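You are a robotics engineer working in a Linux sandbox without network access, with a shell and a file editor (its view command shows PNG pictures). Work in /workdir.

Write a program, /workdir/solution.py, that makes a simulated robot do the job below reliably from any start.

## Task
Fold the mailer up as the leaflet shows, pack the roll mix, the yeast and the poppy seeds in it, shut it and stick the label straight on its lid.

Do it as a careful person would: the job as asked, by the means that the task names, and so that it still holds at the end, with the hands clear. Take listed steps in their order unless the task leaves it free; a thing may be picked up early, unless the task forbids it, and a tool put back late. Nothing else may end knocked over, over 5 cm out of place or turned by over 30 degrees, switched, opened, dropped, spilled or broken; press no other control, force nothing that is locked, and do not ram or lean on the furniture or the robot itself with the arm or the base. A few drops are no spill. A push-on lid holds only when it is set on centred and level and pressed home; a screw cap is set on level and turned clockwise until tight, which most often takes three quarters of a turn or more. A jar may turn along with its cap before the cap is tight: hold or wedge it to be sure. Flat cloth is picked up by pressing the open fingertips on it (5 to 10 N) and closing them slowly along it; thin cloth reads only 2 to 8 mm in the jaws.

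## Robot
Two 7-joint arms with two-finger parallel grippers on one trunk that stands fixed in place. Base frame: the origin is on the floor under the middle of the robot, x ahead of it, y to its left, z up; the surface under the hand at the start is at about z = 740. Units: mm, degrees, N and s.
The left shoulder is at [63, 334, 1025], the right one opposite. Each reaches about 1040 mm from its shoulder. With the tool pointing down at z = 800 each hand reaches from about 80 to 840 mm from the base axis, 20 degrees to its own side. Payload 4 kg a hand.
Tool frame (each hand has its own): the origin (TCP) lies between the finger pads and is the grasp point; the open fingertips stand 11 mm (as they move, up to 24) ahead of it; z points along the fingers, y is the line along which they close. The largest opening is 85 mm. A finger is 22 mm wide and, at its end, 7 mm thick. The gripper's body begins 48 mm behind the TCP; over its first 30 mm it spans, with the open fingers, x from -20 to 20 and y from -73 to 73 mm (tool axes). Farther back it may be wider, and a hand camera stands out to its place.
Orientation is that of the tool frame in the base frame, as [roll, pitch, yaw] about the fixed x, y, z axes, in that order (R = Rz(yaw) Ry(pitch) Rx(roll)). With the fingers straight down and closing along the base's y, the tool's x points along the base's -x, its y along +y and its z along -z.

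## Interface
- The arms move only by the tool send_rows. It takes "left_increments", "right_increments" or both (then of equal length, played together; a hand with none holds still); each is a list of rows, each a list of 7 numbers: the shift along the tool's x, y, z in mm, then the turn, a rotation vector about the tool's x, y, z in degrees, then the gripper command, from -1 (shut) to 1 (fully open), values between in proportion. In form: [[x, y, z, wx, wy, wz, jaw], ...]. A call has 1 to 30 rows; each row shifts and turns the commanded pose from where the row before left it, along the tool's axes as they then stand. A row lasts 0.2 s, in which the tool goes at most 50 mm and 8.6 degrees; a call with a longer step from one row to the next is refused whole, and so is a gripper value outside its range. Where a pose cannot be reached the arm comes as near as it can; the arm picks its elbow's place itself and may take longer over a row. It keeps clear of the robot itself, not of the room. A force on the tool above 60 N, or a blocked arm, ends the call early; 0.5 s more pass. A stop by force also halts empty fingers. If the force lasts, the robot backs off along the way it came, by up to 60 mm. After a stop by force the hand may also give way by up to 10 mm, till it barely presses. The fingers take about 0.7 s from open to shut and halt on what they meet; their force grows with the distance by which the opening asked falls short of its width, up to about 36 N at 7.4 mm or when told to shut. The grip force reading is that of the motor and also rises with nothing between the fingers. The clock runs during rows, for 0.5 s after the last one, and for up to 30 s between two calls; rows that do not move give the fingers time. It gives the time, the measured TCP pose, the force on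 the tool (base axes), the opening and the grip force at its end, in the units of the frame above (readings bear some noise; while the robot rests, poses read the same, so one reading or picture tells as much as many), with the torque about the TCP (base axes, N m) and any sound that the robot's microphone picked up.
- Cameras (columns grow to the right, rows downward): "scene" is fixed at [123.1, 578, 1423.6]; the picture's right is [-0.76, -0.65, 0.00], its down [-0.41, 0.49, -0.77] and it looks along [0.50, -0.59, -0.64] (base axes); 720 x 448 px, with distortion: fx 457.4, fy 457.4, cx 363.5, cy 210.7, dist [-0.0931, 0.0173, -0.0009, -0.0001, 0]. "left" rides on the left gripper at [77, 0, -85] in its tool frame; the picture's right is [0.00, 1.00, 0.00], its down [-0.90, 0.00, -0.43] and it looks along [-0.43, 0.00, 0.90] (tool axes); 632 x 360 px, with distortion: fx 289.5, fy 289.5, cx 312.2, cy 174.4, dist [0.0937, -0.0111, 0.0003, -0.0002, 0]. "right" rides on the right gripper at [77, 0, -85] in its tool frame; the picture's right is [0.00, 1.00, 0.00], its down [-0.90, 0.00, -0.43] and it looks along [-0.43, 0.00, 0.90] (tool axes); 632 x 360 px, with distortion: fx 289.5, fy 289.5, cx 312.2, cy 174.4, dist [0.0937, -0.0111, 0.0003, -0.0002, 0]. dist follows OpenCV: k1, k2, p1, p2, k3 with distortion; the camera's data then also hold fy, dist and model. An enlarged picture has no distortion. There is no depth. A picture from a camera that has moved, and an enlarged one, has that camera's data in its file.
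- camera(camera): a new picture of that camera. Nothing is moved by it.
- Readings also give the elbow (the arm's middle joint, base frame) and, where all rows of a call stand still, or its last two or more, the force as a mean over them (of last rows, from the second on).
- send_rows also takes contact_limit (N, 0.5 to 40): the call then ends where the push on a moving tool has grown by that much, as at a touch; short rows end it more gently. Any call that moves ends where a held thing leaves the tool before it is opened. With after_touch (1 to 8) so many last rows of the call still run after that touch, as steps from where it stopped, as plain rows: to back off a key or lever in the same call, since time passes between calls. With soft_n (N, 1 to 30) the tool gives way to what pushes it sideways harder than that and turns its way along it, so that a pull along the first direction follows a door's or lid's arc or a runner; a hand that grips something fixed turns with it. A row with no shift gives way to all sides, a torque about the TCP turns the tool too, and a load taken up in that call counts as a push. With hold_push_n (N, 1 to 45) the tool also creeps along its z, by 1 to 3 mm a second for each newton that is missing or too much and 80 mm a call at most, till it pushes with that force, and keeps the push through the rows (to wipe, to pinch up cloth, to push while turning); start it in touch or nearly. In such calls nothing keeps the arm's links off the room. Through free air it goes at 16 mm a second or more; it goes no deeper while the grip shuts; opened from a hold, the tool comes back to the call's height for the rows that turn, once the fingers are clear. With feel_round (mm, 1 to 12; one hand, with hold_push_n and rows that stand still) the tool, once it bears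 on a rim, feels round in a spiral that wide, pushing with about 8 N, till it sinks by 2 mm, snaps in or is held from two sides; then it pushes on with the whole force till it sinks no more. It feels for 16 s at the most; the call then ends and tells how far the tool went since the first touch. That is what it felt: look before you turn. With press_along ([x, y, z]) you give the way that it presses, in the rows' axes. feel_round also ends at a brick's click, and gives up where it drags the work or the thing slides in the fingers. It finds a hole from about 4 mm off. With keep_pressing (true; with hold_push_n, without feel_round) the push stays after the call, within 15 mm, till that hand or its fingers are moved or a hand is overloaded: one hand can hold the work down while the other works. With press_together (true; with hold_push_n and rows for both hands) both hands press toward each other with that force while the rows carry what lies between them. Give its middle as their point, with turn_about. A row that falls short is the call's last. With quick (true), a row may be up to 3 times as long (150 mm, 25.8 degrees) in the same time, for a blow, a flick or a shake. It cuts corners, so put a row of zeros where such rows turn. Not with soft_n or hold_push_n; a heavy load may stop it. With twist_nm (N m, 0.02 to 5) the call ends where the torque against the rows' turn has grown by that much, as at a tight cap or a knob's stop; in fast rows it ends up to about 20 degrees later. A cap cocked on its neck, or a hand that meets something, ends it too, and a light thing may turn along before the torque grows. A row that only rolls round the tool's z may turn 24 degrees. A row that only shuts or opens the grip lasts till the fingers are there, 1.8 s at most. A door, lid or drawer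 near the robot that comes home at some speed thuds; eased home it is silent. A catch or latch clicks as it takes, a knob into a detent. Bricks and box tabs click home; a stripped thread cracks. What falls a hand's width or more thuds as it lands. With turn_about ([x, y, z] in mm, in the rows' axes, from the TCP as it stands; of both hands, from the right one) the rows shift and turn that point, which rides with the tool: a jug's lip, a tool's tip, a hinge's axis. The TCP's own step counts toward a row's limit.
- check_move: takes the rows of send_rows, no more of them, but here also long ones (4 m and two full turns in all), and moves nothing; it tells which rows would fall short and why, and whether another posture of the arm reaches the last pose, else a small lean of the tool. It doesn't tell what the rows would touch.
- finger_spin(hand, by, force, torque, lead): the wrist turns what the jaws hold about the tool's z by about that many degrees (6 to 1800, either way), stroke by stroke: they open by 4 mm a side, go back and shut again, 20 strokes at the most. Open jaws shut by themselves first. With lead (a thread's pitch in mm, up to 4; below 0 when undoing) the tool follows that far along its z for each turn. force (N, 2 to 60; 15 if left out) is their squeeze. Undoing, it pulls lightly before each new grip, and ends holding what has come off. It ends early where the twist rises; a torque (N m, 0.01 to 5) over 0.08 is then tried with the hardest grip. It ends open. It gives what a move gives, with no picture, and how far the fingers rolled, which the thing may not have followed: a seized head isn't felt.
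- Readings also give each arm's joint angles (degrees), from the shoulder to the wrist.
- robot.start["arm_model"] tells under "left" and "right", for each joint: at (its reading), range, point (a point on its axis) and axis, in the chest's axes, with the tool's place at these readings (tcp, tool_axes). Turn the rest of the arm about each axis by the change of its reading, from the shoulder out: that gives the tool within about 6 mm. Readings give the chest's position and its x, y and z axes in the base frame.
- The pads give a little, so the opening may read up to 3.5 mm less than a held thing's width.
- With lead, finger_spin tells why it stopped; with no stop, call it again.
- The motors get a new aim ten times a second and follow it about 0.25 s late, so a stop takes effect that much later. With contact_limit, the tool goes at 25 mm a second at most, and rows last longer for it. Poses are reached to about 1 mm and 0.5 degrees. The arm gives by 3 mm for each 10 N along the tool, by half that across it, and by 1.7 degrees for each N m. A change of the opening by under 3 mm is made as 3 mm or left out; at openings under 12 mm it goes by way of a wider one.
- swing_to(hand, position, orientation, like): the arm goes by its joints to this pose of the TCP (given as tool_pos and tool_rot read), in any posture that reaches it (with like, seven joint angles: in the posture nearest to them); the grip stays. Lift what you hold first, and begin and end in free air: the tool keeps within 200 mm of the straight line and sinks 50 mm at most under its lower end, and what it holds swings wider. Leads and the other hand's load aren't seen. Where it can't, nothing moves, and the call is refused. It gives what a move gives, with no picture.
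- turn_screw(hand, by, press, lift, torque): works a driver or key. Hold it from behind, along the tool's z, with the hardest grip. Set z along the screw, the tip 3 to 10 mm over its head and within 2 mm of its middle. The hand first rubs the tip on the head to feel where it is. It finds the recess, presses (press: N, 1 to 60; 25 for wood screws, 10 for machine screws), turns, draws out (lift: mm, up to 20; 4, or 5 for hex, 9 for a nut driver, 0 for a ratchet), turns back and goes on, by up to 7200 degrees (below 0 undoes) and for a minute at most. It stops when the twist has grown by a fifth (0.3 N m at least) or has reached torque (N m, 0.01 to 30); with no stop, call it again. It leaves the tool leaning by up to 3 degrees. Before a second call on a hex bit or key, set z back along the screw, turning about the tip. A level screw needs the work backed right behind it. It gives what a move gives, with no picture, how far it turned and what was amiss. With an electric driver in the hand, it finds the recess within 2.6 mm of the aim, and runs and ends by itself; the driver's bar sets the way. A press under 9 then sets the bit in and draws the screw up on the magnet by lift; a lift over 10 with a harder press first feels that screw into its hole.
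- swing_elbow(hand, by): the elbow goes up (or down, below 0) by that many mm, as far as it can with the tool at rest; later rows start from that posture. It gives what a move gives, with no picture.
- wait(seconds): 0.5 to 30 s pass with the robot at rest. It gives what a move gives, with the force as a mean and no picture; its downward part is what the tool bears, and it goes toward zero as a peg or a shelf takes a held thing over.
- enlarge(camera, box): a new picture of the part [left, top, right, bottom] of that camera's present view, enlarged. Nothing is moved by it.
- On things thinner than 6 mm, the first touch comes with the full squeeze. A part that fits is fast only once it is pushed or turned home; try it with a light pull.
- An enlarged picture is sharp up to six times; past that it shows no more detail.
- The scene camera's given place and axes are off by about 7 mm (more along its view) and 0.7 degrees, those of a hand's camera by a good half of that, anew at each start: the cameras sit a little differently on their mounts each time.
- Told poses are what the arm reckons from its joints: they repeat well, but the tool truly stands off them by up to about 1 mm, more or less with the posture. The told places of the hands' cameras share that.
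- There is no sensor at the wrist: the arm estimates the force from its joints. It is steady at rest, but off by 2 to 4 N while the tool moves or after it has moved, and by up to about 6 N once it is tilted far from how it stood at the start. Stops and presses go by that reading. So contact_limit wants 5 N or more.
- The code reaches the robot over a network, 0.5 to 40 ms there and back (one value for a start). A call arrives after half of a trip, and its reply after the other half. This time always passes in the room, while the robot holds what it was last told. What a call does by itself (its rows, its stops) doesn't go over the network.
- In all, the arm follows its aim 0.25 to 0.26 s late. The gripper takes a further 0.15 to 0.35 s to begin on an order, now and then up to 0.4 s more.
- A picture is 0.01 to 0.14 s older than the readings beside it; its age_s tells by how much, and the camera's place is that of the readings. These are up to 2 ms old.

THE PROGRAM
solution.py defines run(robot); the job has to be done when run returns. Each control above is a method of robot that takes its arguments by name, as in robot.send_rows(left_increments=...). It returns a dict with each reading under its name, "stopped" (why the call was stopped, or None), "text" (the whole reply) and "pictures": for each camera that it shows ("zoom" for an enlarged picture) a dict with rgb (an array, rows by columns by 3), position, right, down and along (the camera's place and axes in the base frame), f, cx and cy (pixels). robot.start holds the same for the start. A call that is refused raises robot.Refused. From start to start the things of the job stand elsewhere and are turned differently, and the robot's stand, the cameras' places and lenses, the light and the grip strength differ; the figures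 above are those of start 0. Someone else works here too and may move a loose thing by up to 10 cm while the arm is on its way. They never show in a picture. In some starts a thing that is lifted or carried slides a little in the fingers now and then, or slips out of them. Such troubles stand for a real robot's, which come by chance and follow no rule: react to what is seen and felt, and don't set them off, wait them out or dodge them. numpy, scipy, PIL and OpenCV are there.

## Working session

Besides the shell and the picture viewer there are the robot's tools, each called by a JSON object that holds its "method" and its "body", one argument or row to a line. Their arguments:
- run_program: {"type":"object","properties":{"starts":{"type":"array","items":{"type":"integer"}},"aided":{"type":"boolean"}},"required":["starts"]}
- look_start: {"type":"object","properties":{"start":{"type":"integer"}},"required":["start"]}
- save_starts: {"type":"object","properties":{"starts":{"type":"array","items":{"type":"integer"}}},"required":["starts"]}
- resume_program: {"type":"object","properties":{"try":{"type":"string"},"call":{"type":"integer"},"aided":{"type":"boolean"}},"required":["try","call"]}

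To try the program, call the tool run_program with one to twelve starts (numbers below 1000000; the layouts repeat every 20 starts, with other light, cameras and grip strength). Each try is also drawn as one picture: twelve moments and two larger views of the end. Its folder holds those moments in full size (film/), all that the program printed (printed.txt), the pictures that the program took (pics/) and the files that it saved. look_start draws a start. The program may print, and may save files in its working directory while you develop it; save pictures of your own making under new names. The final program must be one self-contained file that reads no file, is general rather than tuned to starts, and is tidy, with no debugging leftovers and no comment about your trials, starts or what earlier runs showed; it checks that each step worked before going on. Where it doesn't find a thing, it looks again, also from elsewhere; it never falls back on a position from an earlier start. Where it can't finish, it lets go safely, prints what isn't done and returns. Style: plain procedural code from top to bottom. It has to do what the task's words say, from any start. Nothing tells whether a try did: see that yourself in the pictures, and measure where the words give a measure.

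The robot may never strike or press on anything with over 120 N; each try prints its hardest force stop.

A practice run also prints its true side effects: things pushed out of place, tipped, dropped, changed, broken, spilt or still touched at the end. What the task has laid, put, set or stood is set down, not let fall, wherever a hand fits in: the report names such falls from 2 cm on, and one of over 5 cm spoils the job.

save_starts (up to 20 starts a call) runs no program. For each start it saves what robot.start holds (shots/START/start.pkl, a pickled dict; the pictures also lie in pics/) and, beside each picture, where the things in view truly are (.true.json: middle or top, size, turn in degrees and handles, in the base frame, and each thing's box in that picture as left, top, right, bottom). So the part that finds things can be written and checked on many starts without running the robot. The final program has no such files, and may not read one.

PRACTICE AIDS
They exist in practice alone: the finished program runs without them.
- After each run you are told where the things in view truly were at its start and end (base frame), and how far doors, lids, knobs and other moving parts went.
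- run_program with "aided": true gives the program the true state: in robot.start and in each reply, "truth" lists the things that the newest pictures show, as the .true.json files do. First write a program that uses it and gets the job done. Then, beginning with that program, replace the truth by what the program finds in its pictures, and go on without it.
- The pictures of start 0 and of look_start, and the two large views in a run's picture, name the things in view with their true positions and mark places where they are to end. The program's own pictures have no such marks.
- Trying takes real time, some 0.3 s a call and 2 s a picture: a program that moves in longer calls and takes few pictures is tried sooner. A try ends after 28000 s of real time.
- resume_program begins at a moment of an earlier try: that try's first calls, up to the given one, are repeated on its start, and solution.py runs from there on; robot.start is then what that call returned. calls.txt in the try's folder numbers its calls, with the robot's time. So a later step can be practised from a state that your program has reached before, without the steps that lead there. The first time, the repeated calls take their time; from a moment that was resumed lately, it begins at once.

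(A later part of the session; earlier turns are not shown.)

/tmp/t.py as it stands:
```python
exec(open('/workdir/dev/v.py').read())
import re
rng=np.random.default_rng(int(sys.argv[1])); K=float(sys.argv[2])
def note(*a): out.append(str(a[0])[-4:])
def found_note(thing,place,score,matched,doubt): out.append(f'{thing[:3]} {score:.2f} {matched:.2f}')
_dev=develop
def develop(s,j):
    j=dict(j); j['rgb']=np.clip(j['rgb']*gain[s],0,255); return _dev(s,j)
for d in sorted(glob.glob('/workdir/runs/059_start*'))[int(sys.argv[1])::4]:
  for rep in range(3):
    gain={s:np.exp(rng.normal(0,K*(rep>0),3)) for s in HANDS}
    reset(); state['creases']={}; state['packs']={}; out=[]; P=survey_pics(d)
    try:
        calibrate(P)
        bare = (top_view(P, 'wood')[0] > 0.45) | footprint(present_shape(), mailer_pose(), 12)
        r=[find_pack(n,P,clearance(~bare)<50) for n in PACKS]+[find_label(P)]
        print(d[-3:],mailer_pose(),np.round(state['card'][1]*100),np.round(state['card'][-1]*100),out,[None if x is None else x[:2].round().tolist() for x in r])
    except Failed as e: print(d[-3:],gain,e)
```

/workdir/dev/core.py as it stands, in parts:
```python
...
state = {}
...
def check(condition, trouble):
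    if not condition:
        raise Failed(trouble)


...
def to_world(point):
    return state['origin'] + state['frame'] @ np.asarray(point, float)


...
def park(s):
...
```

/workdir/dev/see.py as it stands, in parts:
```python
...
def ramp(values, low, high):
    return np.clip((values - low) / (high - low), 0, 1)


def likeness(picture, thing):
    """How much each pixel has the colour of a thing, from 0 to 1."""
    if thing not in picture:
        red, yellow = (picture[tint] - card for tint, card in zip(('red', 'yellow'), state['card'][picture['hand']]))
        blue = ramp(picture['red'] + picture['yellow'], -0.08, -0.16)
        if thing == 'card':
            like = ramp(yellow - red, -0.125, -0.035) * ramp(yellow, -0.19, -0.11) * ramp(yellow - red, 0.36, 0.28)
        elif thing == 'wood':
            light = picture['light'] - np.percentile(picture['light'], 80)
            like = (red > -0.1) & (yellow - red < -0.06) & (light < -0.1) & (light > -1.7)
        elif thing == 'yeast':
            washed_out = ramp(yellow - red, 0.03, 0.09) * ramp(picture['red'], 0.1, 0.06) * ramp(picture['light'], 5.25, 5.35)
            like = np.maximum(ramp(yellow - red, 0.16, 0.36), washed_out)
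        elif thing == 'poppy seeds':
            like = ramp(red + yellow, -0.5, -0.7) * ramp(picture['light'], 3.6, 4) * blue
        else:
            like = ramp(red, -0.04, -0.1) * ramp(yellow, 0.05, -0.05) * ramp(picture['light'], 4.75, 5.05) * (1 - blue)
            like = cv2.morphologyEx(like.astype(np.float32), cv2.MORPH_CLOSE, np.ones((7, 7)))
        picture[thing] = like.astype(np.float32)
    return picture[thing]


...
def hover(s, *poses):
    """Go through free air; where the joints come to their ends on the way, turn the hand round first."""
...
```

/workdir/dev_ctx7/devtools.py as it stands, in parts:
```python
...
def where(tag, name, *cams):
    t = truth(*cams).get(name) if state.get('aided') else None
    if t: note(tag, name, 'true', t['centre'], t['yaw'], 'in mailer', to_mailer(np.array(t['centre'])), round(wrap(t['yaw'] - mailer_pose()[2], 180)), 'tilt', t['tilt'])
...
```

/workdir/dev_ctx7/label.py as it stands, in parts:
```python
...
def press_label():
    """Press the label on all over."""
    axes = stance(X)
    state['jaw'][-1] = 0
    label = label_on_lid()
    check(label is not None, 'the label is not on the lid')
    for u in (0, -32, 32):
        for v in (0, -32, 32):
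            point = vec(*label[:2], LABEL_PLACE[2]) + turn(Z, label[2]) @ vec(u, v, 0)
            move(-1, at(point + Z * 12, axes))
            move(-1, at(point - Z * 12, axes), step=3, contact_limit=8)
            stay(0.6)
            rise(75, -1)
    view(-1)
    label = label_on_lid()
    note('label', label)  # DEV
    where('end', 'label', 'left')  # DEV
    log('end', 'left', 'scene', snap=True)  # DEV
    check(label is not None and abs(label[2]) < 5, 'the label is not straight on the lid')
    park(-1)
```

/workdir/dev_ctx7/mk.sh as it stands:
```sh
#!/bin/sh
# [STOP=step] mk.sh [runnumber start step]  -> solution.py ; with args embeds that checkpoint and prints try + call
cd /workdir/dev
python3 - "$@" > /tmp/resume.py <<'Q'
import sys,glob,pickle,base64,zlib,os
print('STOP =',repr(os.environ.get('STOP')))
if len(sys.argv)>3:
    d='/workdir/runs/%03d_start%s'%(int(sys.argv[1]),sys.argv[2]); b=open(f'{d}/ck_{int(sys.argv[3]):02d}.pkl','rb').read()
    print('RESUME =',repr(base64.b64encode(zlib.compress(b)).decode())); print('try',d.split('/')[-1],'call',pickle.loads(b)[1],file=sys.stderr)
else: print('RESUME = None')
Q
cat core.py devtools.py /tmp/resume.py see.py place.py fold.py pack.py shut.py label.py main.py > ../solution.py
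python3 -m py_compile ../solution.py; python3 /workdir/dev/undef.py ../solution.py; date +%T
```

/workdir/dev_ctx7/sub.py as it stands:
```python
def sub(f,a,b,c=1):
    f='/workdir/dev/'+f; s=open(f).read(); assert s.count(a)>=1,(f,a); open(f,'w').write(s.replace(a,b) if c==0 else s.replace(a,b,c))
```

```bash
cd /workdir/dev && python3 - <<'E'
from sub import sub
sub('see.py',"""        blue = ramp(picture['red'] + picture['yellow'], -0.08, -0.16)
""","""        blue = np.where(picture['light'] < 5.35, -red - yellow, 0)
""")
sub('see.py',"like = ramp(red + yellow, -0.5, -0.7) * ramp(picture['light'], 3.6, 4) * blue","like = ramp(blue, 0.5, 0.7) * ramp(picture['light'], 3.6, 4)")
sub('see.py',"ramp(picture['light'], 4.75, 5.05) * (1 - blue)\n","ramp(picture['light'], 4.75, 5.05) * ramp(blue, 0.8, 0.68)\n")
sub('label.py',"""    check(label is not None and abs(label[2]) < 5, 'the label is not straight on the lid')
    park(-1)
""","""    check(label is not None and abs(label[2]) < 5, 'the label is not straight on the lid')
    hover(-1, (to_world([-380, 0, 290]), state['aim'][-1][1]))
""")
E
for i in 0 1 2 3; do python3 /tmp/t.py $i 0.04 > /tmp/o$i & done; wait; cat /tmp/o[0-3] | sed "s/[',]//g; s/\.0\b//g" | cut -d'[' -f5 | cut -c1-64 | paste - - ; cd /workdir; dev/mk.sh
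```

```text
0.95 rol 0.82 0.67 yea 0.91 0.87 pop 0.92 0.77 lab 0.69 1.00] 	0.96 rol 0.82 0.67 yea 0.91 0.87 pop 0.92 0.74 lab 0.69 1.00] 
0.96 rol 0.82 0.67 yea 0.91 0.87 pop 0.92 0.74 lab 0.69 1.00] 	0.98 rol 0.88 0.82 yea 0.87 0.91 pop 0.88 0.62 lab 0.95 0.99] 
0.98 rol 0.88 0.82 yea 0.88 0.91 pop 0.88 0.62 lab 0.95 0.99] 	0.98 rol 0.88 0.82 yea 0.88 0.94 pop 0.88 0.62 lab 0.95 1.00] 
0.97 rol 0.90 0.83 yea 0.95 0.99 pop 0.93 0.75 lab 0.90 0.99] 	0.97 rol 0.90 0.83 yea 0.95 0.99 pop 0.93 0.74 lab 0.90 0.99] 
0.97 rol 0.90 0.83 yea 0.95 0.99 pop 0.93 0.75 lab 0.90 0.99] 	0.94 rol 0.84 0.85 yea 0.91 0.87 pop 0.91 0.65 lab 0.96 0.96] 
0.94 rol 0.84 0.86 yea 0.91 0.87 pop 0.91 0.65 lab 0.97 1.00] 	0.94 rol 0.85 0.86 yea 0.92 0.87 pop 0.91 0.65 lab 0.96 0.99] 
0.96 rol 0.95 0.76 yea 0.90 0.87 pop 0.92 0.51 lab 0.95 1.00] 	0.96 rol 0.95 0.76 yea 0.90 0.86 pop 0.92 0.51 lab 0.95 1.00] 
0.96 rol 0.95 0.76 yea 0.90 0.87 pop 0.92 0.50 lab 0.95 1.00] 	0.96 rol 0.93 0.90 yea 0.91 0.96 pop 0.89 0.96 lab 0.96 0.94] 
0.96 rol 0.93 0.86 yea 0.92 0.96 pop 0.89 0.87 lab 0.96 0.94] 	0.96 rol 0.93 0.91 yea 0.92 0.96 pop 0.89 0.91 lab 0.96 0.93] 
0.94 rol 0.95 0.80 yea 0.90 0.94 pop 0.88 0.77 lab 0.97 1.00] 	0.95 rol 0.95 0.80 yea 0.91 0.95 pop 0.87 0.76 lab 0.96 1.00] 
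0.94 rol 0.95 0.80 yea 0.89 0.95 pop 0.87 0.80 lab 0.96 1.00] 	0.91 rol 0.82 0.91 yea 0.89 0.87 pop 0.90 0.79 lab 0.88 0.99] 
0.91 rol 0.82 0.89 yea 0.89 0.87 pop 0.90 0.79 lab 0.88 0.99] 	0.91 rol 0.82 0.91 yea 0.89 0.89 pop 0.90 0.79 lab 0.88 0.99] 
03:47:38
```

{"method": "run_program", "body": {
  "starts": [108,113,112,114,116,117,118,119],
  "aided": true
}}

```text
start 108: the program ran to its end; ended at 1411 s after 885 calls; force stops 0; side effects: none; picture: runs/060_start108/film.png
truly, at the start (base frame, mm): mailer middle [541.0, 52.0, 741.0], turned 141.0 degrees; roll mix middle [550.0, 260.0, 756.0], turned -107.0 degrees; mailer inside top [539.0, 49.0, 743.0], turned 141.0 degrees; yeast middle [423.0, 306.0, 750.0], turned 62.0 degrees; poppy seeds middle [513.0, 451.0, 750.0], turned -94.0 degrees; label middle [474.0, -325.0, 815.0], turned -91.0 degrees; mailer lid middle [433.0, -84.0, 741.0], turned to -0.0 degrees (shut 90.0, open 0.0); mailer back wall middle [486.0, -17.0, 741.0], turned to -0.0 degrees (shut 90.0, open 0.0); mailer left lid wing middle [516.0, -153.0, 741.0], turned to 0.0 degrees (shut 90.0, open 0.0); mailer right lid wing middle [347.0, -18.0, 741.0], turned to 0.0 degrees (shut 90.0, open 0.0); mailer tuck flap middle [381.0, -149.0, 741.0], turned to -0.0 degrees (shut 90.0, open 0.0); mailer left back ear middle [582.0, -91.0, 741.0], turned to 0.0 degrees (shut 90.0, open 0.0); mailer right back ear middle [393.0, 60.0, 741.0], turned to 0.0 degrees (shut 90.0, open 0.0); mailer left outer wall middle [641.0, -27.0, 741.0], turned to -0.0 degrees (shut 90.0, open 0.0); mailer right front ear middle [501.0, 195.0, 741.0], turned to -0.0 degrees (shut 90.0, open 0.0); mailer right outer wall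 middle [442.0, 132.0, 741.0], turned to -0.0 degrees (shut 90.0, open 0.0)
truly, at the end (base frame, mm): mailer middle [561.0, 74.0, 741.0], turned -91.0 degrees; label middle [566.0, 52.0, 799.0], turned -91.0 degrees; label feeder middle [509.0, -326.0, 777.0], turned -91.0 degrees; mailer right wall top middle [559.0, -21.0, 800.0], turned to 85.7 degrees (shut 90.0, open 0.0); mailer left wall top middle [563.0, 170.0, 800.0], turned to 86.2 degrees (shut 90.0, open 0.0); mailer right outer wall middle [559.0, -24.0, 771.0], turned to 89.5 degrees (shut 90.0, open 0.0); mailer left outer wall middle [563.0, 173.0, 771.0], turned to 89.5 degrees (shut 90.0, open 0.0); mailer right inner wall middle [559.0, -17.0, 772.0], turned to 93.6 degrees (shut 90.0, open 0.0); mailer right lid wing middle [559.0, -10.0, 776.0], turned to 95.7 degrees (shut 90.0, open 0.0); mailer left inner wall middle [562.0, 166.0, 771.0], turned to 93.0 degrees (shut 90.0, open 0.0); mailer left lid wing middle [563.0, 160.0, 776.0], turned to 95.0 degrees (shut 90.0, open 0.0); mailer front wall middle [501.0, 76.0, 770.0], turned to 89.4 degrees (shut 90.0, open 0.0); mailer tuck flap middle [504.0, 75.0, 769.0], turned to 88.0 degrees (shut 90.0, open 0.0); mailer lid middle [561.0, 74.0, 797.0], turned to 91.5 degrees (shut 90.0, open 0.0)
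truly, parts that move: mailer lid turns from 90 (shut) to 0 (open) degrees: -0 at the start, -6.3 to 91.5 on the way, 91.5 at the end; mailer back wall turns from 90 (shut) to 0 (open) degrees: -0 at the start, -0 to 157.3 on the way, 90.8 at the end; mailer left lid wing turns from 90 (shut) to 0 (open) degrees: 0 at the start, 0 to 159.9 on the way, 95 at the end; mailer right lid wing turns from 90 (shut) to 0 (open) degrees: 0 at the start, 0 to 161 on the way, 95.7 at the end; mailer tuck flap turns from 90 (shut) to 0 (open) degrees: -0 at the start, -0 to 121 on the way, 88 at the end; mailer left back ear turns from 90 (shut) to 0 (open) degrees: 0 at the start, -61.8 to 122.7 on the way, 89.8 at the end; mailer right back ear turns from 90 (shut) to 0 (open) degrees: 0 at the start, -61.8 to 122.9 on the way, 89.5 at the end; mailer left outer wall turns from 90 (shut) to 0 (open) degrees: -0 at the start, -0 to 90.5 on the way, 89.5 at the end
The mailer is folded, packed, shut and labelled.

start 113: the program ran to its end; ended at 1418 s after 883 calls; force stops 1, the hardest at 60 N; side effects: none; picture: runs/060_start113/film.png
truly, at the start (base frame, mm): mailer middle [517.0, 39.0, 741.0], turned -89.0 degrees; roll mix middle [697.0, 312.0, 756.0], turned -30.0 degrees; mailer inside top [521.0, 39.0, 743.0], turned -89.0 degrees; yeast middle [460.0, 393.0, 750.0], turned -4.0 degrees; poppy seeds middle [612.0, 463.0, 750.0], turned -2.0 degrees; label middle [633.0, -195.0, 815.0], turned -65.0 degrees; mailer left inner wall middle [513.0, 231.0, 741.0], turned to 0.0 degrees (shut 90.0, open 0.0); mailer right front ear middle [432.0, -84.0, 741.0], turned to -0.0 degrees (shut 90.0, open 0.0); mailer right outer wall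 middle [519.0, -89.0, 741.0], turned to -0.0 degrees (shut 90.0, open 0.0); mailer right wall top middle [520.0, -121.0, 741.0], turned to 0.0 degrees (shut 90.0, open 0.0); mailer left wall top middle [514.0, 199.0, 741.0], turned to 0.0 degrees (shut 90.0, open 0.0); mailer right inner wall middle [520.0, -153.0, 741.0], turned to 0.0 degrees (shut 90.0, open 0.0); mailer front wall middle [429.0, 37.0, 741.0], turned to 0.0 degrees (shut 90.0, open 0.0); mailer left outer wall middle [515.0, 166.0, 741.0], turned to -0.0 degrees (shut 90.0, open 0.0); mailer right back ear middle [606.0, -80.0, 741.0], turned to 0.0 degrees (shut 90.0, open 0.0); mailer left back ear middle [601.0, 162.0, 741.0], turned to 0.0 degrees (shut 90.0, open 0.0)
truly, at the end (base frame, mm): label middle [561.0, 180.0, 799.0], turned -92.0 degrees; mailer right wall top middle [559.0, 107.0, 800.0], turned to 87.3 degrees (shut 90.0, open 0.0); mailer left wall top middle [566.0, 298.0, 800.0], turned to 85.4 degrees (shut 90.0, open 0.0); label feeder middle [665.0, -180.0, 777.0], turned -65.0 degrees; mailer right outer wall middle [559.0, 104.0, 771.0], turned to 89.5 degrees (shut 90.0, open 0.0); mailer left outer wall middle [566.0, 301.0, 771.0], turned to 89.5 degrees (shut 90.0, open 0.0); mailer right inner wall middle [559.0, 111.0, 771.0], turned to 92.0 degrees (shut 90.0, open 0.0); mailer right lid wing middle [560.0, 118.0, 776.0], turned to 96.4 degrees (shut 90.0, open 0.0); mailer left inner wall middle [566.0, 294.0, 772.0], turned to 93.9 degrees (shut 90.0, open 0.0); mailer left lid wing middle [566.0, 287.0, 776.0], turned to 96.0 degrees (shut 90.0, open 0.0); mailer front wall middle [503.0, 205.0, 770.0], turned to 89.5 degrees (shut 90.0, open 0.0); mailer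 tuck flap middle [506.0, 205.0, 769.0], turned to 88.0 degrees (shut 90.0, open 0.0); mailer lid middle [563.0, 202.0, 797.0], turned to 91.5 degrees (shut 90.0, open 0.0)
truly, parts that move: mailer left inner wall turns from 90 (shut) to 0 (open) degrees: 0 at the start, 0 to 140.6 on the way, 93.9 at the end; mailer right front ear turns from 90 (shut) to 0 (open) degrees: -0 at the start, -40.4 to 124.3 on the way, 89.5 at the end; mailer right outer wall turns from 90 (shut) to 0 (open) degrees: -0 at the start, -0.1 to 91.5 on the way, 89.5 at the end; mailer right wall top turns from 90 (shut) to 0 (open) degrees: 0 at the start, -2.6 to 90.9 on the way, 87.3 at the end; mailer left wall top turns from 90 (shut) to 0 (open) degrees: 0 at the start, -2.6 to 86.6 on the way, 85.4 at the end; mailer right inner wall turns from 90 (shut) to 0 (open) degrees: 0 at the start, 0 to 139.8 on the way, 92 at the end; mailer front wall turns from 90 (shut) to 0 (open) degrees: 0 at the start, 0 to 151.3 on the way, 89.5 at the end; mailer left outer wall turns from 90 (shut) to 0 (open) degrees: -0 at the start, -0 to 90.5 on the way, 89.5 at the end
Could not fold up and lock the left side: an arm was stopped: stopped in row 1 (right hand): the force on the tool passed its limit at 60 N (the readings are from after the stop); the commanded pose is now the measured one.
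The mailer is folded, packed, shut and labelled.

start 112: the program ran to its end; ended at 1368 s after 822 calls; force stops 1, the hardest at 60 N; side effects: none; picture: runs/060_start112/film.png
truly, at the start (base frame, mm): mailer middle [373.0, 236.0, 741.0], turned -106.0 degrees; roll mix middle [683.0, 452.0, 756.0], turned -106.0 degrees; mailer inside top [377.0, 235.0, 743.0], turned -106.0 degrees; yeast middle [511.0, 572.0, 750.0], turned -141.0 degrees; poppy seeds middle [713.0, 295.0, 750.0], turned -115.0 degrees; label middle [505.0, -227.0, 815.0], turned -64.0 degrees; mailer right inner wall middle [322.0, 51.0, 741.0], turned to 0.0 degrees (shut 90.0, open 0.0); mailer right wall top middle [330.0, 82.0, 741.0], turned to 0.0 degrees (shut 90.0, open 0.0); mailer right back ear middle [424.0, 96.0, 741.0], turned to 0.0 degrees (shut 90.0, open 0.0); mailer right outer wall middle [339.0, 113.0, 741.0], turned to -0.0 degrees (shut 90.0, open 0.0); mailer right lid wing middle [513.0, 85.0, 741.0], turned to 0.0 degrees (shut 90.0, open 0.0); mailer right front ear middle [257.0, 143.0, 741.0], turned to -0.0 degrees (shut 90.0, open 0.0); label feeder middle [536.0, -211.0, 777.0], turned -64.0 degrees; mailer back wall middle [458.0, 212.0, 741.0], turned to -0.0 degrees (shut 90.0, open 0.0); mailer lid middle [541.0, 189.0, 741.0], turned to -0.0 degrees (shut 90.0, open 0.0); mailer left inner wall middle [424.0, 421.0, 741.0], turned to 0.0 degrees (shut 90.0, open 0.0)
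truly, at the end (base frame, mm): label middle [562.0, 141.0, 799.0], turned -92.0 degrees; label feeder middle [536.0, -211.0, 777.0], turned -64.0 degrees; mailer right wall top middle [559.0, 70.0, 800.0], turned to 83.9 degrees (shut 90.0, open 0.0); mailer left wall top middle [566.0, 261.0, 800.0], turned to 87.9 degrees (shut 90.0, open 0.0); mailer right outer wall middle [559.0, 67.0, 771.0], turned to 89.5 degrees (shut 90.0, open 0.0); mailer left outer wall middle [566.0, 264.0, 771.0], turned to 89.5 degrees (shut 90.0, open 0.0); mailer right inner wall middle [559.0, 74.0, 772.0], turned to 95.4 degrees (shut 90.0, open 0.0); mailer right lid wing middle [559.0, 81.0, 776.0], turned to 95.7 degrees (shut 90.0, open 0.0); mailer left inner wall middle [566.0, 257.0, 771.0], turned to 91.4 degrees (shut 90.0, open 0.0); mailer front wall middle [503.0, 168.0, 770.0], turned to 89.5 degrees (shut 90.0, open 0.0); mailer tuck flap middle [506.0, 168.0, 769.0], turned to 88.0 degrees (shut 90.0, open 0.0); mailer lid middle [563.0, 165.0, 797.0], turned to 91.5 degrees (shut 90.0, open 0.0)
truly, parts that move: mailer right inner wall turns from 90 (shut) to 0 (open) degrees: 0 at the start, 0 to 140.3 on the way, 95.4 at the end; mailer right wall top turns from 90 (shut) to 0 (open) degrees: 0 at the start, -3 to 86.5 on the way, 83.9 at the end; mailer right back ear turns from 90 (shut) to 0 (open) degrees: 0 at the start, -65 to 119.1 on the way, 89.5 at the end; mailer right outer wall turns from 90 (shut) to 0 (open) degrees: -0 at the start, -0.1 to 90.5 on the way, 89.5 at the end; mailer right lid wing turns from 90 (shut) to 0 (open) degrees: 0 at the start, -0.2 to 161.4 on the way, 95.7 at the end; mailer right front ear turns from 90 (shut) to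 0 (open) degrees: -0 at the start, -34.7 to 120.3 on the way, 89.5 at the end; mailer back wall turns from 90 (shut) to 0 (open) degrees: -0 at the start, -0 to 158.2 on the way, 90.8 at the end; mailer lid turns from 90 (shut) to 0 (open) degrees: -0 at the start, -6.2 to 91.5 on the way, 91.5 at the end
Could not break the creases of the front and back walls: an arm was stopped: stopped in row 2 (right hand): the force on the tool passed its limit at 60 N (the readings are from after the stop); the commanded pose is now the measured one.
The mailer is folded, packed, shut and labelled.

start 114: the program ran to its end; ended at 1405 s after 876 calls; force stops 0; side effects: none; picture: runs/060_start114/film.png
truly, at the start (base frame, mm): mailer middle [512.0, -156.0, 741.0], turned 18.0 degrees; roll mix middle [608.0, 203.0, 756.0], turned 115.0 degrees; mailer inside top [511.0, -152.0, 743.0], turned 18.0 degrees; yeast middle [358.0, 250.0, 750.0], turned -129.0 degrees; poppy seeds middle [554.0, 329.0, 750.0], turned 77.0 degrees; label middle [448.0, -391.0, 815.0], turned -106.0 degrees; mailer front wall middle [540.0, -239.0, 741.0], turned to 0.0 degrees (shut 90.0, open 0.0); mailer left front ear middle [424.0, -276.0, 741.0], turned to -0.0 degrees (shut 90.0, open 0.0); mailer left outer wall middle [391.0, -196.0, 741.0], turned to -0.0 degrees (shut 90.0, open 0.0); label feeder middle [482.0, -401.0, 777.0], turned -106.0 degrees; mailer left wall top middle [360.0, -206.0, 741.0], turned to 0.0 degrees (shut 90.0, open 0.0); mailer back wall middle [484.0, -72.0, 741.0], turned to -0.0 degrees (shut 90.0, open 0.0); mailer right front ear middle [654.0, -199.0, 741.0], turned to -0.0 degrees (shut 90.0, open 0.0); mailer left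 inner wall middle [330.0, -216.0, 741.0], turned to 0.0 degrees (shut 90.0, open 0.0); mailer left back ear middle [370.0, -112.0, 741.0], turned to 0.0 degrees (shut 90.0, open 0.0); mailer right outer wall middle [633.0, -115.0, 741.0], turned to -0.0 degrees (shut 90.0, open 0.0)
truly, at the end (base frame, mm): label middle [566.0, 53.0, 799.0], turned -88.0 degrees; label feeder middle [482.0, -401.0, 777.0], turned -106.0 degrees; mailer right wall top middle [567.0, -20.0, 800.0], turned to 84.5 degrees (shut 90.0, open 0.0); mailer left wall top middle [560.0, 170.0, 800.0], turned to 87.6 degrees (shut 90.0, open 0.0); mailer left outer wall middle [560.0, 174.0, 771.0], turned to 89.5 degrees (shut 90.0, open 0.0); mailer right outer wall middle [567.0, -23.0, 771.0], turned to 89.5 degrees (shut 90.0, open 0.0); mailer right inner wall middle [567.0, -16.0, 772.0], turned to 94.8 degrees (shut 90.0, open 0.0); mailer left inner wall middle [560.0, 167.0, 771.0], turned to 91.7 degrees (shut 90.0, open 0.0); mailer right lid wing middle [567.0, -10.0, 776.0], turned to 95.3 degrees (shut 90.0, open 0.0); mailer left lid wing middle [561.0, 160.0, 776.0], turned to 95.5 degrees (shut 90.0, open 0.0); mailer front wall middle [504.0, 73.0, 770.0], turned to 89.6 degrees (shut 90.0, open 0.0); mailer tuck flap middle [507.0, 73.0, 769.0], turned to 88.0 degrees (shut 90.0, open 0.0); mailer lid middle [564.0, 75.0, 797.0], turned to 91.5 degrees (shut 90.0, open 0.0)
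truly, parts that move: mailer front wall turns from 90 (shut) to 0 (open) degrees: 0 at the start, 0 to 150.4 on the way, 89.6 at the end; mailer left front ear turns from 90 (shut) to 0 (open) degrees: -0 at the start, -36.7 to 125.2 on the way, 89.5 at the end; mailer left outer wall turns from 90 (shut) to 0 (open) degrees: -0 at the start, -0 to 90.5 on the way, 89.5 at the end; mailer left wall top turns from 90 (shut) to 0 (open) degrees: 0 at the start, -2.7 to 88.9 on the way, 87.6 at the end; mailer back wall turns from 90 (shut) to 0 (open) degrees: -0 at the start, -0 to 157 on the way, 90.8 at the end; mailer right front ear turns from 90 (shut) to 0 (open) degrees: -0 at the start, -36.7 to 122.6 on the way, 89.5 at the end; mailer left inner wall turns from 90 (shut) to 0 (open) degrees: 0 at the start, -0.1 to 140.7 on the way, 91.7 at the end; mailer left back ear turns from 90 (shut) to 0 (open) degrees: 0 at the start, -61 to 127 on the way, 89.5 at the end
The mailer is folded, packed, shut and labelled.

start 116: the program ran to its end; ended at 1322 s after 795 calls; force stops 0; side effects: none; picture: runs/060_start116/film.png
truly, at the start (base frame, mm): mailer middle [467.0, -2.0, 741.0], turned -58.0 degrees; roll mix middle [642.0, 319.0, 756.0], turned 34.0 degrees; mailer inside top [470.0, 0.0, 743.0], turned -58.0 degrees; yeast middle [411.0, 258.0, 750.0], turned -2.0 degrees; poppy seeds middle [495.0, 279.0, 750.0], turned -175.0 degrees; label middle [632.0, -314.0, 815.0], turned -64.0 degrees; mailer right outer wall middle [534.0, -110.0, 741.0], turned to -0.0 degrees (shut 90.0, open 0.0); mailer right wall top middle [551.0, -138.0, 741.0], turned to 0.0 degrees (shut 90.0, open 0.0); mailer right inner wall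 middle [568.0, -165.0, 741.0], turned to 0.0 degrees (shut 90.0, open 0.0); mailer right front ear middle [457.0, -150.0, 741.0], turned to -0.0 degrees (shut 90.0, open 0.0); mailer right back ear middle [604.0, -59.0, 741.0], turned to 0.0 degrees (shut 90.0, open 0.0); mailer front wall middle [392.0, -48.0, 741.0], turned to 0.0 degrees (shut 90.0, open 0.0); mailer left lid wing middle [559.0, 183.0, 741.0], turned to 0.0 degrees (shut 90.0, open 0.0); mailer back wall middle [542.0, 45.0, 741.0], turned to -0.0 degrees (shut 90.0, open 0.0); label feeder middle [664.0, -299.0, 777.0], turned -64.0 degrees; mailer right lid wing middle [673.0, -1.0, 741.0], turned to 0.0 degrees (shut 90.0, open 0.0)
truly, at the end (base frame, mm): label middle [560.0, 68.0, 799.0], turned -87.0 degrees; mailer left wall top middle [556.0, 187.0, 799.0], turned to 91.2 degrees (shut 90.0, open 0.0); mailer right wall top middle [564.0, -4.0, 800.0], turned to 82.8 degrees (shut 90.0, open 0.0); label feeder middle [664.0, -299.0, 777.0], turned -64.0 degrees; mailer right front ear middle [531.0, -5.0, 769.0], turned to 89.5 degrees (shut 90.0, open 0.0); mailer left outer wall middle [556.0, 190.0, 771.0], turned to 89.5 degrees (shut 90.0, open 0.0); mailer right outer wall middle [564.0, -7.0, 771.0], turned to 89.6 degrees (shut 90.0, open 0.0); mailer left front ear middle [523.0, 185.0, 769.0], turned to 89.5 degrees (shut 90.0, open 0.0); mailer left inner wall middle [556.0, 183.0, 771.0], turned to 88.1 degrees (shut 90.0, open 0.0); mailer right inner wall middle [564.0, 0.0, 772.0], turned to 96.4 degrees (shut 90.0, open 0.0); mailer left lid wing middle [557.0, 176.0, 776.0], turned to 96.5 degrees (shut 90.0, open 0.0); mailer right lid wing middle [564.0, 7.0, 776.0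], turned to 95.1 degrees (shut 90.0, open 0.0); mailer front wall middle [501.0, 89.0, 770.0], turned to 89.4 degrees (shut 90.0, open 0.0); mailer tuck flap middle [504.0, 89.0, 769.0], turned to 88.0 degrees (shut 90.0, open 0.0); mailer lid middle [561.0, 92.0, 797.0], turned to 91.5 degrees (shut 90.0, open 0.0)
truly, parts that move: mailer right outer wall turns from 90 (shut) to 0 (open) degrees: -0 at the start, -0 to 90.5 on the way, 89.6 at the end; mailer right wall top turns from 90 (shut) to 0 (open) degrees: 0 at the start, -2.9 to 85.5 on the way, 82.8 at the end; mailer right inner wall turns from 90 (shut) to 0 (open) degrees: 0 at the start, 0 to 140.3 on the way, 96.4 at the end; mailer right front ear turns from 90 (shut) to 0 (open) degrees: -0 at the start, -35.1 to 121.1 on the way, 89.5 at the end; mailer right back ear turns from 90 (shut) to 0 (open) degrees: 0 at the start, -61.3 to 121.8 on the way, 89.5 at the end; mailer front wall turns from 90 (shut) to 0 (open) degrees: 0 at the start, 0 to 150 on the way, 89.4 at the end; mailer left lid wing turns from 90 (shut) to 0 (open) degrees: 0 at the start, 0 to 163.4 on the way, 96.5 at the end; mailer back wall turns from 90 (shut) to 0 (open) degrees: -0 at the start, -0 to 157.2 on the way, 90.8 at the end
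The mailer is folded, packed, shut and labelled.

start 117: the program ran to its end; ended at 1346 s after 832 calls; force stops 0; side effects: none; picture: runs/060_start117/film.png
truly, at the start (base frame, mm): mailer middle [517.0, 136.0, 741.0], turned -119.0 degrees; roll mix middle [695.0, 354.0, 756.0], turned 153.0 degrees; mailer inside top [520.0, 134.0, 743.0], turned -119.0 degrees; yeast middle [446.0, 372.0, 750.0], turned 118.0 degrees; poppy seeds middle [540.0, 435.0, 750.0], turned 178.0 degrees; label middle [746.0, -303.0, 815.0], turned -103.0 degrees; mailer right inner wall middle [423.0, -31.0, 741.0], turned to 0.0 degrees (shut 90.0, open 0.0); mailer right wall top middle [438.0, -4.0, 741.0], turned to 0.0 degrees (shut 90.0, open 0.0); mailer right outer wall middle [454.0, 25.0, 741.0], turned to -0.0 degrees (shut 90.0, open 0.0); mailer right front ear middle [382.0, 73.0, 741.0], turned to -0.0 degrees (shut 90.0, open 0.0); mailer right back ear middle [533.0, -12.0, 741.0], turned to 0.0 degrees (shut 90.0, open 0.0); mailer left inner wall middle [610.0, 303.0, 741.0], turned to 0.0 degrees (shut 90.0, open 0.0); mailer left front ear middle [500.0, 284.0, 741.0], turned to -0.0 degrees (shut 90.0, open 0.0); mailer front wall middle [440.0, 179.0, 741.0], turned to 0.0 degrees (shut 90.0, open 0.0); mailer left wall top middle [595.0, 275.0, 741.0], turned to 0.0 degrees (shut 90.0, open 0.0); mailer right lid wing middle [617.0, -45.0, 741.0], turned to 0.0 degrees (shut 90.0, open 0.0)
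truly, at the end (base frame, mm): mailer middle [562.0, 98.0, 741.0], turned -90.0 degrees; label middle [563.0, 78.0, 799.0], turned -89.0 degrees; mailer right wall top middle [562.0, 3.0, 800.0], turned to 82.5 degrees (shut 90.0, open 0.0); mailer left wall top middle [562.0, 193.0, 800.0], turned to 81.4 degrees (shut 90.0, open 0.0); mailer right outer wall middle [562.0, 0.0, 771.0], turned to 89.6 degrees (shut 90.0, open 0.0); mailer left outer wall middle [562.0, 197.0, 771.0], turned to 89.6 degrees (shut 90.0, open 0.0); mailer right inner wall middle [562.0, 7.0, 772.0], turned to 96.7 degrees (shut 90.0, open 0.0); mailer right lid wing middle [562.0, 14.0, 776.0], turned to 98.2 degrees (shut 90.0, open 0.0); mailer left inner wall middle [562.0, 189.0, 772.0], turned to 97.8 degrees (shut 90.0, open 0.0); mailer left front ear middle [528.0, 193.0, 769.0], turned to 89.5 degrees (shut 90.0, open 0.0); mailer left lid wing middle [562.0, 185.0, 776.0], turned to 90.8 degrees (shut 90.0, open 0.0); mailer front wall middle [502.0, 98.0, 770.0], turned to 89.4 degrees (shut 90.0, open 0.0); mailer tuck flap middle [505.0, 98.0, 769.0], turned to 88.0 degrees (shut 90.0, open 0.0); mailer lid middle [562.0, 98.0, 797.0], turned to 91.5 degrees (shut 90.0, open 0.0)
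truly, parts that move: mailer right inner wall turns from 90 (shut) to 0 (open) degrees: 0 at the start, 0 to 140.4 on the way, 96.7 at the end; mailer right wall top turns from 90 (shut) to 0 (open) degrees: 0 at the start, -2.7 to 83.2 on the way, 82.5 at the end; mailer right outer wall turns from 90 (shut) to 0 (open) degrees: -0 at the start, -0 to 90.8 on the way, 89.6 at the end; mailer right front ear turns from 90 (shut) to 0 (open) degrees: -0 at the start, -36.6 to 122.2 on the way, 89.5 at the end; mailer right back ear turns from 90 (shut) to 0 (open) degrees: 0 at the start, -61.3 to 121.8 on the way, 89.5 at the end; mailer left inner wall turns from 90 (shut) to 0 (open) degrees: 0 at the start, -0.1 to 140.3 on the way, 97.8 at the end; mailer left front ear turns from 90 (shut) to 0 (open) degrees: -0 at the start, -36.6 to 120.5 on the way, 89.5 at the end; mailer front wall turns from 90 (shut) to 0 (open) degrees: 0 at the start, 0 to 150.4 on the way, 89.4 at the end
Could not shut the lid: the lid does not stay shut.
The mailer is folded, packed, shut and labelled.

start 118: the program ran to its end; ended at 1340 s after 792 calls; force stops 0; side effects: none; picture: runs/060_start118/film.png
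truly, at the start (base frame, mm): mailer middle [527.0, 25.0, 741.0], turned -52.0 degrees; roll mix middle [589.0, 316.0, 756.0], turned 113.0 degrees; mailer inside top [530.0, 28.0, 743.0], turned -52.0 degrees; yeast middle [478.0, 312.0, 750.0], turned -149.0 degrees; poppy seeds middle [682.0, 391.0, 750.0], turned -107.0 degrees; label middle [508.0, -293.0, 815.0], turned -111.0 degrees; mailer right front ear middle [534.0, -124.0, 741.0], turned to -0.0 degrees (shut 90.0, open 0.0); mailer right outer wall middle [606.0, -75.0, 741.0], turned to -0.0 degrees (shut 90.0, open 0.0); mailer right wall top middle [626.0, -101.0, 741.0], turned to 0.0 degrees (shut 90.0, open 0.0); label feeder middle [541.0, -306.0, 777.0], turned -111.0 degrees; mailer right inner wall middle [646.0, -126.0, 741.0], turned to 0.0 degrees (shut 90.0, open 0.0); mailer front wall middle [458.0, -29.0, 741.0], turned to 0.0 degrees (shut 90.0, open 0.0); mailer right back ear middle [670.0, -16.0, 741.0], turned to 0.0 degrees (shut 90.0, open 0.0); mailer back wall middle [596.0, 80.0, 741.0], turned to -0.0 degrees (shut 90.0, open 0.0); mailer left front ear middle [384.0, 67.0, 741.0], turned to -0.0 degrees (shut 90.0, open 0.0); mailer left inner wall middle [409.0, 176.0, 741.0], turned to 0.0 degrees (shut 90.0, open 0.0)
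truly, at the end (base frame, mm): mailer middle [562.0, 113.0, 741.0], turned -87.0 degrees; label middle [564.0, 91.0, 799.0], turned -87.0 degrees; label feeder middle [541.0, -306.0, 777.0], turned -111.0 degrees; mailer left wall top middle [557.0, 208.0, 800.0], turned to 85.5 degrees (shut 90.0, open 0.0); mailer right wall top middle [566.0, 18.0, 800.0], turned to 85.6 degrees (shut 90.0, open 0.0); mailer right front ear middle [533.0, 16.0, 769.0], turned to 89.5 degrees (shut 90.0, open 0.0); mailer left outer wall middle [557.0, 211.0, 771.0], turned to 89.5 degrees (shut 90.0, open 0.0); mailer right outer wall middle [566.0, 14.0, 771.0], turned to 89.5 degrees (shut 90.0, open 0.0); mailer left inner wall middle [557.0, 204.0, 772.0], turned to 93.8 degrees (shut 90.0, open 0.0); mailer left front ear middle [524.0, 206.0, 769.0], turned to 89.5 degrees (shut 90.0, open 0.0); mailer right inner wall middle [566.0, 22.0, 772.0], turned to 93.6 degrees (shut 90.0, open 0.0); mailer left lid wing middle [558.0, 198.0, 776.0], turned to 95.7 degrees (shut 90.0, open 0.0); mailer right lid wing middle [566.0, 28.0, 776.0], turned to 95.3 degrees (shut 90.0, open 0.0); mailer front wall middle [502.0, 110.0, 770.0], turned to 89.4 degrees (shut 90.0, open 0.0); mailer tuck flap middle [505.0, 110.0, 769.0], turned to 88.0 degrees (shut 90.0, open 0.0); mailer lid middle [562.0, 113.0, 797.0], turned to 91.5 degrees (shut 90.0, open 0.0)
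truly, parts that move: mailer right front ear turns from 90 (shut) to 0 (open) degrees: -0 at the start, -41 to 123 on the way, 89.5 at the end; mailer right outer wall turns from 90 (shut) to 0 (open) degrees: -0 at the start, -0 to 90.8 on the way, 89.5 at the end; mailer right wall top turns from 90 (shut) to 0 (open) degrees: 0 at the start, -2.6 to 86.8 on the way, 85.6 at the end; mailer right inner wall turns from 90 (shut) to 0 (open) degrees: 0 at the start, 0 to 140.4 on the way, 93.6 at the end; mailer front wall turns from 90 (shut) to 0 (open) degrees: 0 at the start, 0 to 151.5 on the way, 89.4 at the end; mailer right back ear turns from 90 (shut) to 0 (open) degrees: 0 at the start, -62.3 to 122.1 on the way, 89.5 at the end; mailer back wall turns from 90 (shut) to 0 (open) degrees: -0 at the start, -0 to 157.6 on the way, 90.8 at the end; mailer left front ear turns from 90 (shut) to 0 (open) degrees: -0 at the start, -41 to 122 on the way, 89.5 at the end
The mailer is folded, packed, shut and labelled.

start 119: the program ran to its end; ended at 213 s after 132 calls; force stops 3, the hardest at 60 N; side effects: none; picture: runs/060_start119/film.png
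truly, at the start (base frame, mm): mailer middle [467.0, -36.0, 741.0], turned -71.0 degrees; roll mix middle [693.0, 252.0, 756.0], turned 54.0 degrees; mailer inside top [471.0, -35.0, 743.0], turned -71.0 degrees; yeast middle [496.0, 253.0, 750.0], turned 176.0 degrees; poppy seeds middle [422.0, 330.0, 750.0], turned 132.0 degrees; label middle [653.0, -350.0, 815.0], turned -62.0 degrees; mailer right front ear middle [425.0, -179.0, 741.0], turned to -0.0 degrees (shut 90.0, open 0.0); mailer right outer wall middle [509.0, -156.0, 741.0], turned to -0.0 degrees (shut 90.0, open 0.0); mailer front wall middle [384.0, -65.0, 741.0], turned to 0.0 degrees (shut 90.0, open 0.0); mailer right wall top middle [520.0, -187.0, 741.0], turned to 0.0 degrees (shut 90.0, open 0.0); mailer right inner wall middle [531.0, -217.0, 741.0], turned to 0.0 degrees (shut 90.0, open 0.0); mailer right back ear middle [589.0, -121.0, 741.0], turned to 0.0 degrees (shut 90.0, open 0.0); mailer back wall middle [550.0, -7.0, 741.0], turned to -0.0 degrees (shut 90.0, open 0.0); mailer left front ear middle [345.0, 49.0, 741.0], turned to -0.0 degrees (shut 90.0, open 0.0); mailer left inner wall middle [403.0, 145.0, 741.0], turned to 0.0 degrees (shut 90.0, open 0.0); mailer left outer wall middle [425.0, 84.0, 741.0], turned to -0.0 degrees (shut 90.0, open 0.0)
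truly, at the end (base frame, mm): mailer middle [466.0, -36.0, 742.0], turned -92.0 degrees; roll mix middle [693.0, 252.0, 756.0], turned 54.0 degrees; mailer inside top [470.0, -36.0, 743.0], turned -92.0 degrees; label middle [653.0, -350.0, 815.0], turned -62.0 degrees; mailer right inner wall middle [461.0, -227.0, 742.0], turned to 0.0 degrees (shut 90.0, open 0.0); mailer left inner wall middle [471.0, 156.0, 742.0], turned to 0.0 degrees (shut 90.0, open 0.0); mailer right wall top middle [462.0, -196.0, 742.0], turned to 0.0 degrees (shut 90.0, open 0.0); mailer left wall top middle [470.0, 124.0, 742.0], turned to 0.0 degrees (shut 90.0, open 0.0); mailer left front ear middle [383.0, 88.0, 742.0], turned to 0.0 degrees (shut 90.0, open 0.0); mailer right front ear middle [376.0, -154.0, 742.0], turned to 0.0 degrees (shut 90.0, open 0.0); mailer right outer wall middle [462.0, -163.0, 742.0], turned to 0.1 degrees (shut 90.0, open 0.0); mailer left outer wall middle [469.0, 92.0, 742.0], turned to 0.1 degrees (shut 90.0, open 0.0); mailer right back ear middle [549.0, -159.0, 742.0], turned to 0.1 degrees (shut 90.0, open 0.0); label feeder middle [684.0, -333.0, 777.0], turned -62.0 degrees; mailer left back ear middle [556.0, 83.0, 742.0], turned to 0.0 degrees (shut 90.0, open 0.0); mailer right lid wing middle [639.0, -149.0, 742.0], turned to 0.0 degrees (shut 90.0, open 0.0)
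truly, parts that move: mailer right front ear turns from 90 (shut) to 0 (open) degrees: -0 at the start, -0 to -0 on the way, 0 at the end; mailer right outer wall turns from 90 (shut) to 0 (open) degrees: -0 at the start, -0 to 0.1 on the way, 0.1 at the end; mailer front wall turns from 90 (shut) to 0 (open) degrees: 0 at the start, 0 to 1.1 on the way, 0.9 at the end; mailer right wall top turns from 90 (shut) to 0 (open) degrees: 0 at the start, 0 to 0 on the way, 0 at the end; mailer right inner wall turns from 90 (shut) to 0 (open) degrees: 0 at the start, 0 to 0 on the way, 0 at the end; mailer right back ear turns from 90 (shut) to 0 (open) degrees: 0 at the start, 0 to 0.1 on the way, 0.1 at the end; mailer back wall turns from 90 (shut) to 0 (open) degrees: -0 at the start, -0 to -0 on the way, -0 at the end; mailer left front ear turns from 90 (shut) to 0 (open) degrees: -0 at the start, -0 to -0 on the way, 0 at the end
Could not break the creases of the front and back walls: an arm was stopped: stopped in row 2 (right hand): the force on the tool passed its limit at 60 N (the readings are from after the stop); the commanded pose is now the measured one.
Could not break the creases of the front and back walls: an arm was stopped: stopped in row 3 (right hand): the force on the tool passed its limit at 60 N (the readings are from after the stop); the commanded pose is now the measured one.
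Could not break the creases of the front and back walls: an arm was stopped: stopped in row 3 (right hand): the force on the tool passed its limit at 60 N (the readings are from after the stop); the commanded pose is now the measured one.
Not done: break the creases of the front and back walls; fold up the back wall; fold up the front wall; fold in the left ears; fold in the right ears; fold up and lock the right side; make room on the left; fold up and lock the left side; pack the roll mix; pack the yeast; pack the poppy seeds; fold the left wing; fold the right wing; fold the tuck flap; shut the lid; bring the box into place for the label; lay the label on the lid; press the label on straight.
```

```bash
cd /workdir && sed -n '/== 02/,$p' runs/060_start119/log.txt | cut -c1-230; echo ---112; sed -n '/== 02/,/== 03/p' runs/060_start112/log.txt | cut -c1-230;  echo ---113; sed -n '/== 09/,/== 10/p' runs/060_start113/log.txt | cut -c1-230
```

```text
78 == 02break_creases
90 look p11 m=0.93 at [459. -34. -88.] err [ 0.  -1.   0.7]
108 look p12 m=0.92 at [459. -34. -88.] err [-1.8 -0.5  0.8]
115 preload 14 short -1.9 [ 1.3 19.4 -7.1]
116   ! ['stopped in row 2 (right hand): the force on the tool passed its limit at 60 N (the readings are from after the stop); the commande']
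116 FAILED ['File "solution.py", line 143, in move_both', 'File "solution.py", line 120, in send', 'File "solution.py", line 25, in check', 'raise Failed(trouble)', '<run_path>.Failed: an arm was stopped: stopped in row 2 (right h
116 failed R 37,16,7 f -1,-0,-2 L -28,-69,2 f 1,0,-1 | FW=1 | 1,6,1 -2 0
133 look p13 m=0.92 at [462. -35. -89.] err [-0.  -0.3 -0. ]
150 look p14 m=0.91 at [462. -35. -89.] err [-1.7  0.2  0.1]
157   ! ['stopped in row 3 (right hand): the force on the tool passed its limit at 60 N (the readings are from after the stop); the commande']
157 FAILED ['File "solution.py", line 143, in move_both', 'File "solution.py", line 120, in send', 'File "solution.py", line 25, in check', 'raise Failed(trouble)', '<run_path>.Failed: an arm was stopped: stopped in row 3 (right h
157 failed R 37,16,7 f 1,-0,-2 L -27,-71,1 f 0,1,0 |  | 0,5,1 -1 0
176 look p15 m=0.93 at [464. -35. -91.] err [ 0.1 -1.1  0.6]
195 look p16 m=0.93 at [464. -35. -91.] err [-1.6 -0.5  0.7]
201   ! ['stopped in row 3 (right hand): the force on the tool passed its limit at 60 N (the readings are from after the stop); the commande']
201 FAILED ['File "solution.py", line 143, in move_both', 'File "solution.py", line 120, in send', 'File "solution.py", line 25, in check', 'raise Failed(trouble)', '<run_path>.Failed: an arm was stopped: stopped in row 3 (right h
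201 failed R 36,17,8 f 1,1,-1 L -29,-71,2 f 1,-1,-1 |  | 0,5,1 -1 0
---112
121 == 02break_creases
133 look p15 m=0.89 at [407. 116. -90.] err [ 0.1 -1.1 -0.3]
151 look p16 m=0.91 at [407. 116. -90.] err [-0.9 -0.5 -0.2]
158 preload 14 short -0.7 [-0.7 19.7 -6.8]
159   ! ['stopped in row 2 (right hand): the force on the tool passed its limit at 60 N (the readings are from after the stop); the commande']
159 FAILED ['File "solution.py", line 143, in move_both', 'File "solution.py", line 120, in send', 'File "solution.py", line 25, in check', 'raise Failed(trouble)', '<run_path>.Failed: an arm was stopped: stopped in row 2 (right h
159 failed R 37,16,8 f -2,4,-2 L -30,-69,2 f -1,1,-0 |  | 0,6,1 -2 0
177 look p17 m=0.90 at [411. 115. -92.] err [ 0.3 -1.7 -0.4] F=7~3/0
195 look p18 m=0.91 at [411. 115. -92.] err [-0.3 -0.5 -0.3] F=5~2/0
202 preload 14 short -0.1 [-0.8 17.6 -6.1]
205 flap R 38,15,7 f -3,-7,-37 L -29,-41,50 f 2,11,-8 | FW=59 | -1,4,1 -2 0
212 second R 38,15,7 f -5,2,-41 L -28,-56,35 f 0,6,1 | FW=56 | -1,4,1 -2 0
217 pinched 3.6 R 38,15,7 f -5,3,-41 L -28,-55,31 f -0,-5,3 | FW=88 | -1,4,1 -2 0
265 look p19 m=0.80 at [412. 117. -92.] err [-1.3 -0.1 -0.3] F=53~1/52 B=24~0/25
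265 == 03fold_back_wall
---113
605 == 09fold_side -1
614 look p32 m=0.97 at [472. 103. -92.] err [ 0.5  1.1 -0.1] F=90~1/88 B=89~0/88
641   ! ['swing -1 (30, np.float64(2.405540302229838))']
644 look p33 m=0.97 at [473. 102. -91.] err [ 2.3  0.8 -0.2] F=90~4/88 B=89~0/88
650 preload 10 short -0.8 [14.8 -3.2 -2.4]
652 flap R 44,-4,5 f -9,3,-43 L -139,0,54 f 3,-1,-7 | LIW=62 LWT=8 | 1,-1,1 0 0
659 second R 44,-4,5 f -3,1,-39 L -154,-0,35 f 1,-1,-0 | LIW=57 LWT=10 | 1,-1,1 0 0
664 pinched 2.8 R 44,-4,5 f -3,1,-39 L -162,0,30 f 2,-2,-0 | LIW=74 LOW=6 | 1,-1,1 0 0
665 draw 12 0.5 [ 0.7 -3.7  3.5] [ -2.8   0.7 -39.3]
666 draw 22 0.1 [ 1.  -3.5  4. ] [ -2.8   0.6 -39.2]
667   ! ['stopped in row 1 (right hand): the force on the tool passed its limit at 60 N (the readings are from after the stop); the commande']
667 FAILED ['File "solution.py", line 143, in move_both', 'File "solution.py", line 120, in send', 'File "solution.py", line 25, in check', 'raise Failed(trouble)', '<run_path>.Failed: an arm was stopped: stopped in row 1 (right h
667 failed R 44,-4,6 f -0,0,-4 L -151,-1,59 f 1,-2,2 | BW=87 FW=87 LBE=78 LFE=78 LIW=55 LOW=28 LWT=6 L=-0 RIW=90 RWT=89 | 4,-2,4 0 1
685 look p34 m=0.91 at [473.  76. -91.] err [ 0.3  1.6 -0.7] F=89~1/88 B=88~0/88 LIW=35~10/38 LOW=5~10/? LWT=5~10/?
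700   ! ['swing -1 (30, np.float64(4.249931681725656))']
704 look p35 m=0.95 at [473.  76. -91.] err [ 1.8  1.2 -0.1] F=89~1/88 B=88~0/88 LIW=41~7/? LOW=13~2/? LWT=1~7/?
711 preload 10 short -3.0 [ 2.5  0.9 -5.3]
713 flap R 45,-1,5 f -6,2,-43 L -134,0,52 f -0,-1,-0 | FW=88 LBE=73 LFE=73 LIW=53 LOW=16 LWT=4 | 1,-2,1 0 0
720 second R 45,-1,5 f -0,1,-41 L -154,0,34 f -0,-1,1 | LBE=71 LFE=70 LIW=51 LOW=11 | 1,-2,1 0 0
725 pinched 2.8 R 45,-1,5 f -0,1,-41 L -160,1,31 f -0,-3,-1 | LIW=68 LOW=13 LWT=9 | 1,-2,1 0 0
726 draw 12 -1.4 [-4.2 -4.   4.4] [ -0.2   0.6 -41.1]
727 draw 22 -3.2 [-2.9 -1.5  4.9] [  0.5   1.5 -40.4]
727 draw 32 -4.8 [-2.6 -2.9  5.7] [  0.5   1.4 -40. ]
728 draw 42 -6.2 [-2.3 -1.6  6.3] [  0.6   1.4 -40. ]
729 draw 52 -7.2 [-3.  -2.6  9. ] [  0.3   1.4 -40.4]
730 draw 62 -7.9 [-3.1 -1.6  8.5] [  0.5   1.4 -40. ]
730 draw 72 -8.5 [-1.1 -0.   8.7] [  0.6   1.3 -39.9]
731 draw 82 -9.0 [ 1.2 -1.4  8.2] [  0.5   1.3 -40.1]
732 draw 92 -8.9 [ 2.3 -1.8  7.3] [  0.5   1.3 -39.9]
741 raised R 44,-1,5 f 1,1,-40 L -95,-1,160 f -1,-1,-0 | LIW=24 TF=1 | 1,-2,1 0 0
746 roll R 44,-1,5 f 0,1,-40 L -80,-0,54 f -1,-1,-1 | LBE=90 LFE=90 LIW=95 LOW=90 LWT=12 RBE=90 | 1,-2,1 0 0
751 gap 18.3 R 44,-1,5 f 1,1,-40 L -89,-0,29 f -9,-2,-3 | LIW=135 LWT=25 | 1,-2,1 0 0
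753   ! ['stopped in row 4 (left hand): LEFT']
762 down 9 -6 10.8 R 44,0,5 f 1,-3,-41 L -95,31,14 f 6,6,-42 | BW=88 LIW=109 LWT=70 | -1,-1,1 -1 0
769   ! ['heard: click, click']
770   ! ['stopped in row 2 (left hand): LEFT']
771 down 8 -2 9.6 R 45,1,5 f 0,-1,-43 L -94,32,13 f 4,2,-31 | BW=89 FW=89 LIW=94 LWT=87 L=-1 | 0,0,1 -1 0
775 up R 45,1,5 f -0,-1,-43 L -95,-1,110 f 0,-0,0 | LWT=86 | 0,0,1 -1 0
775 == 10pack roll mix
```

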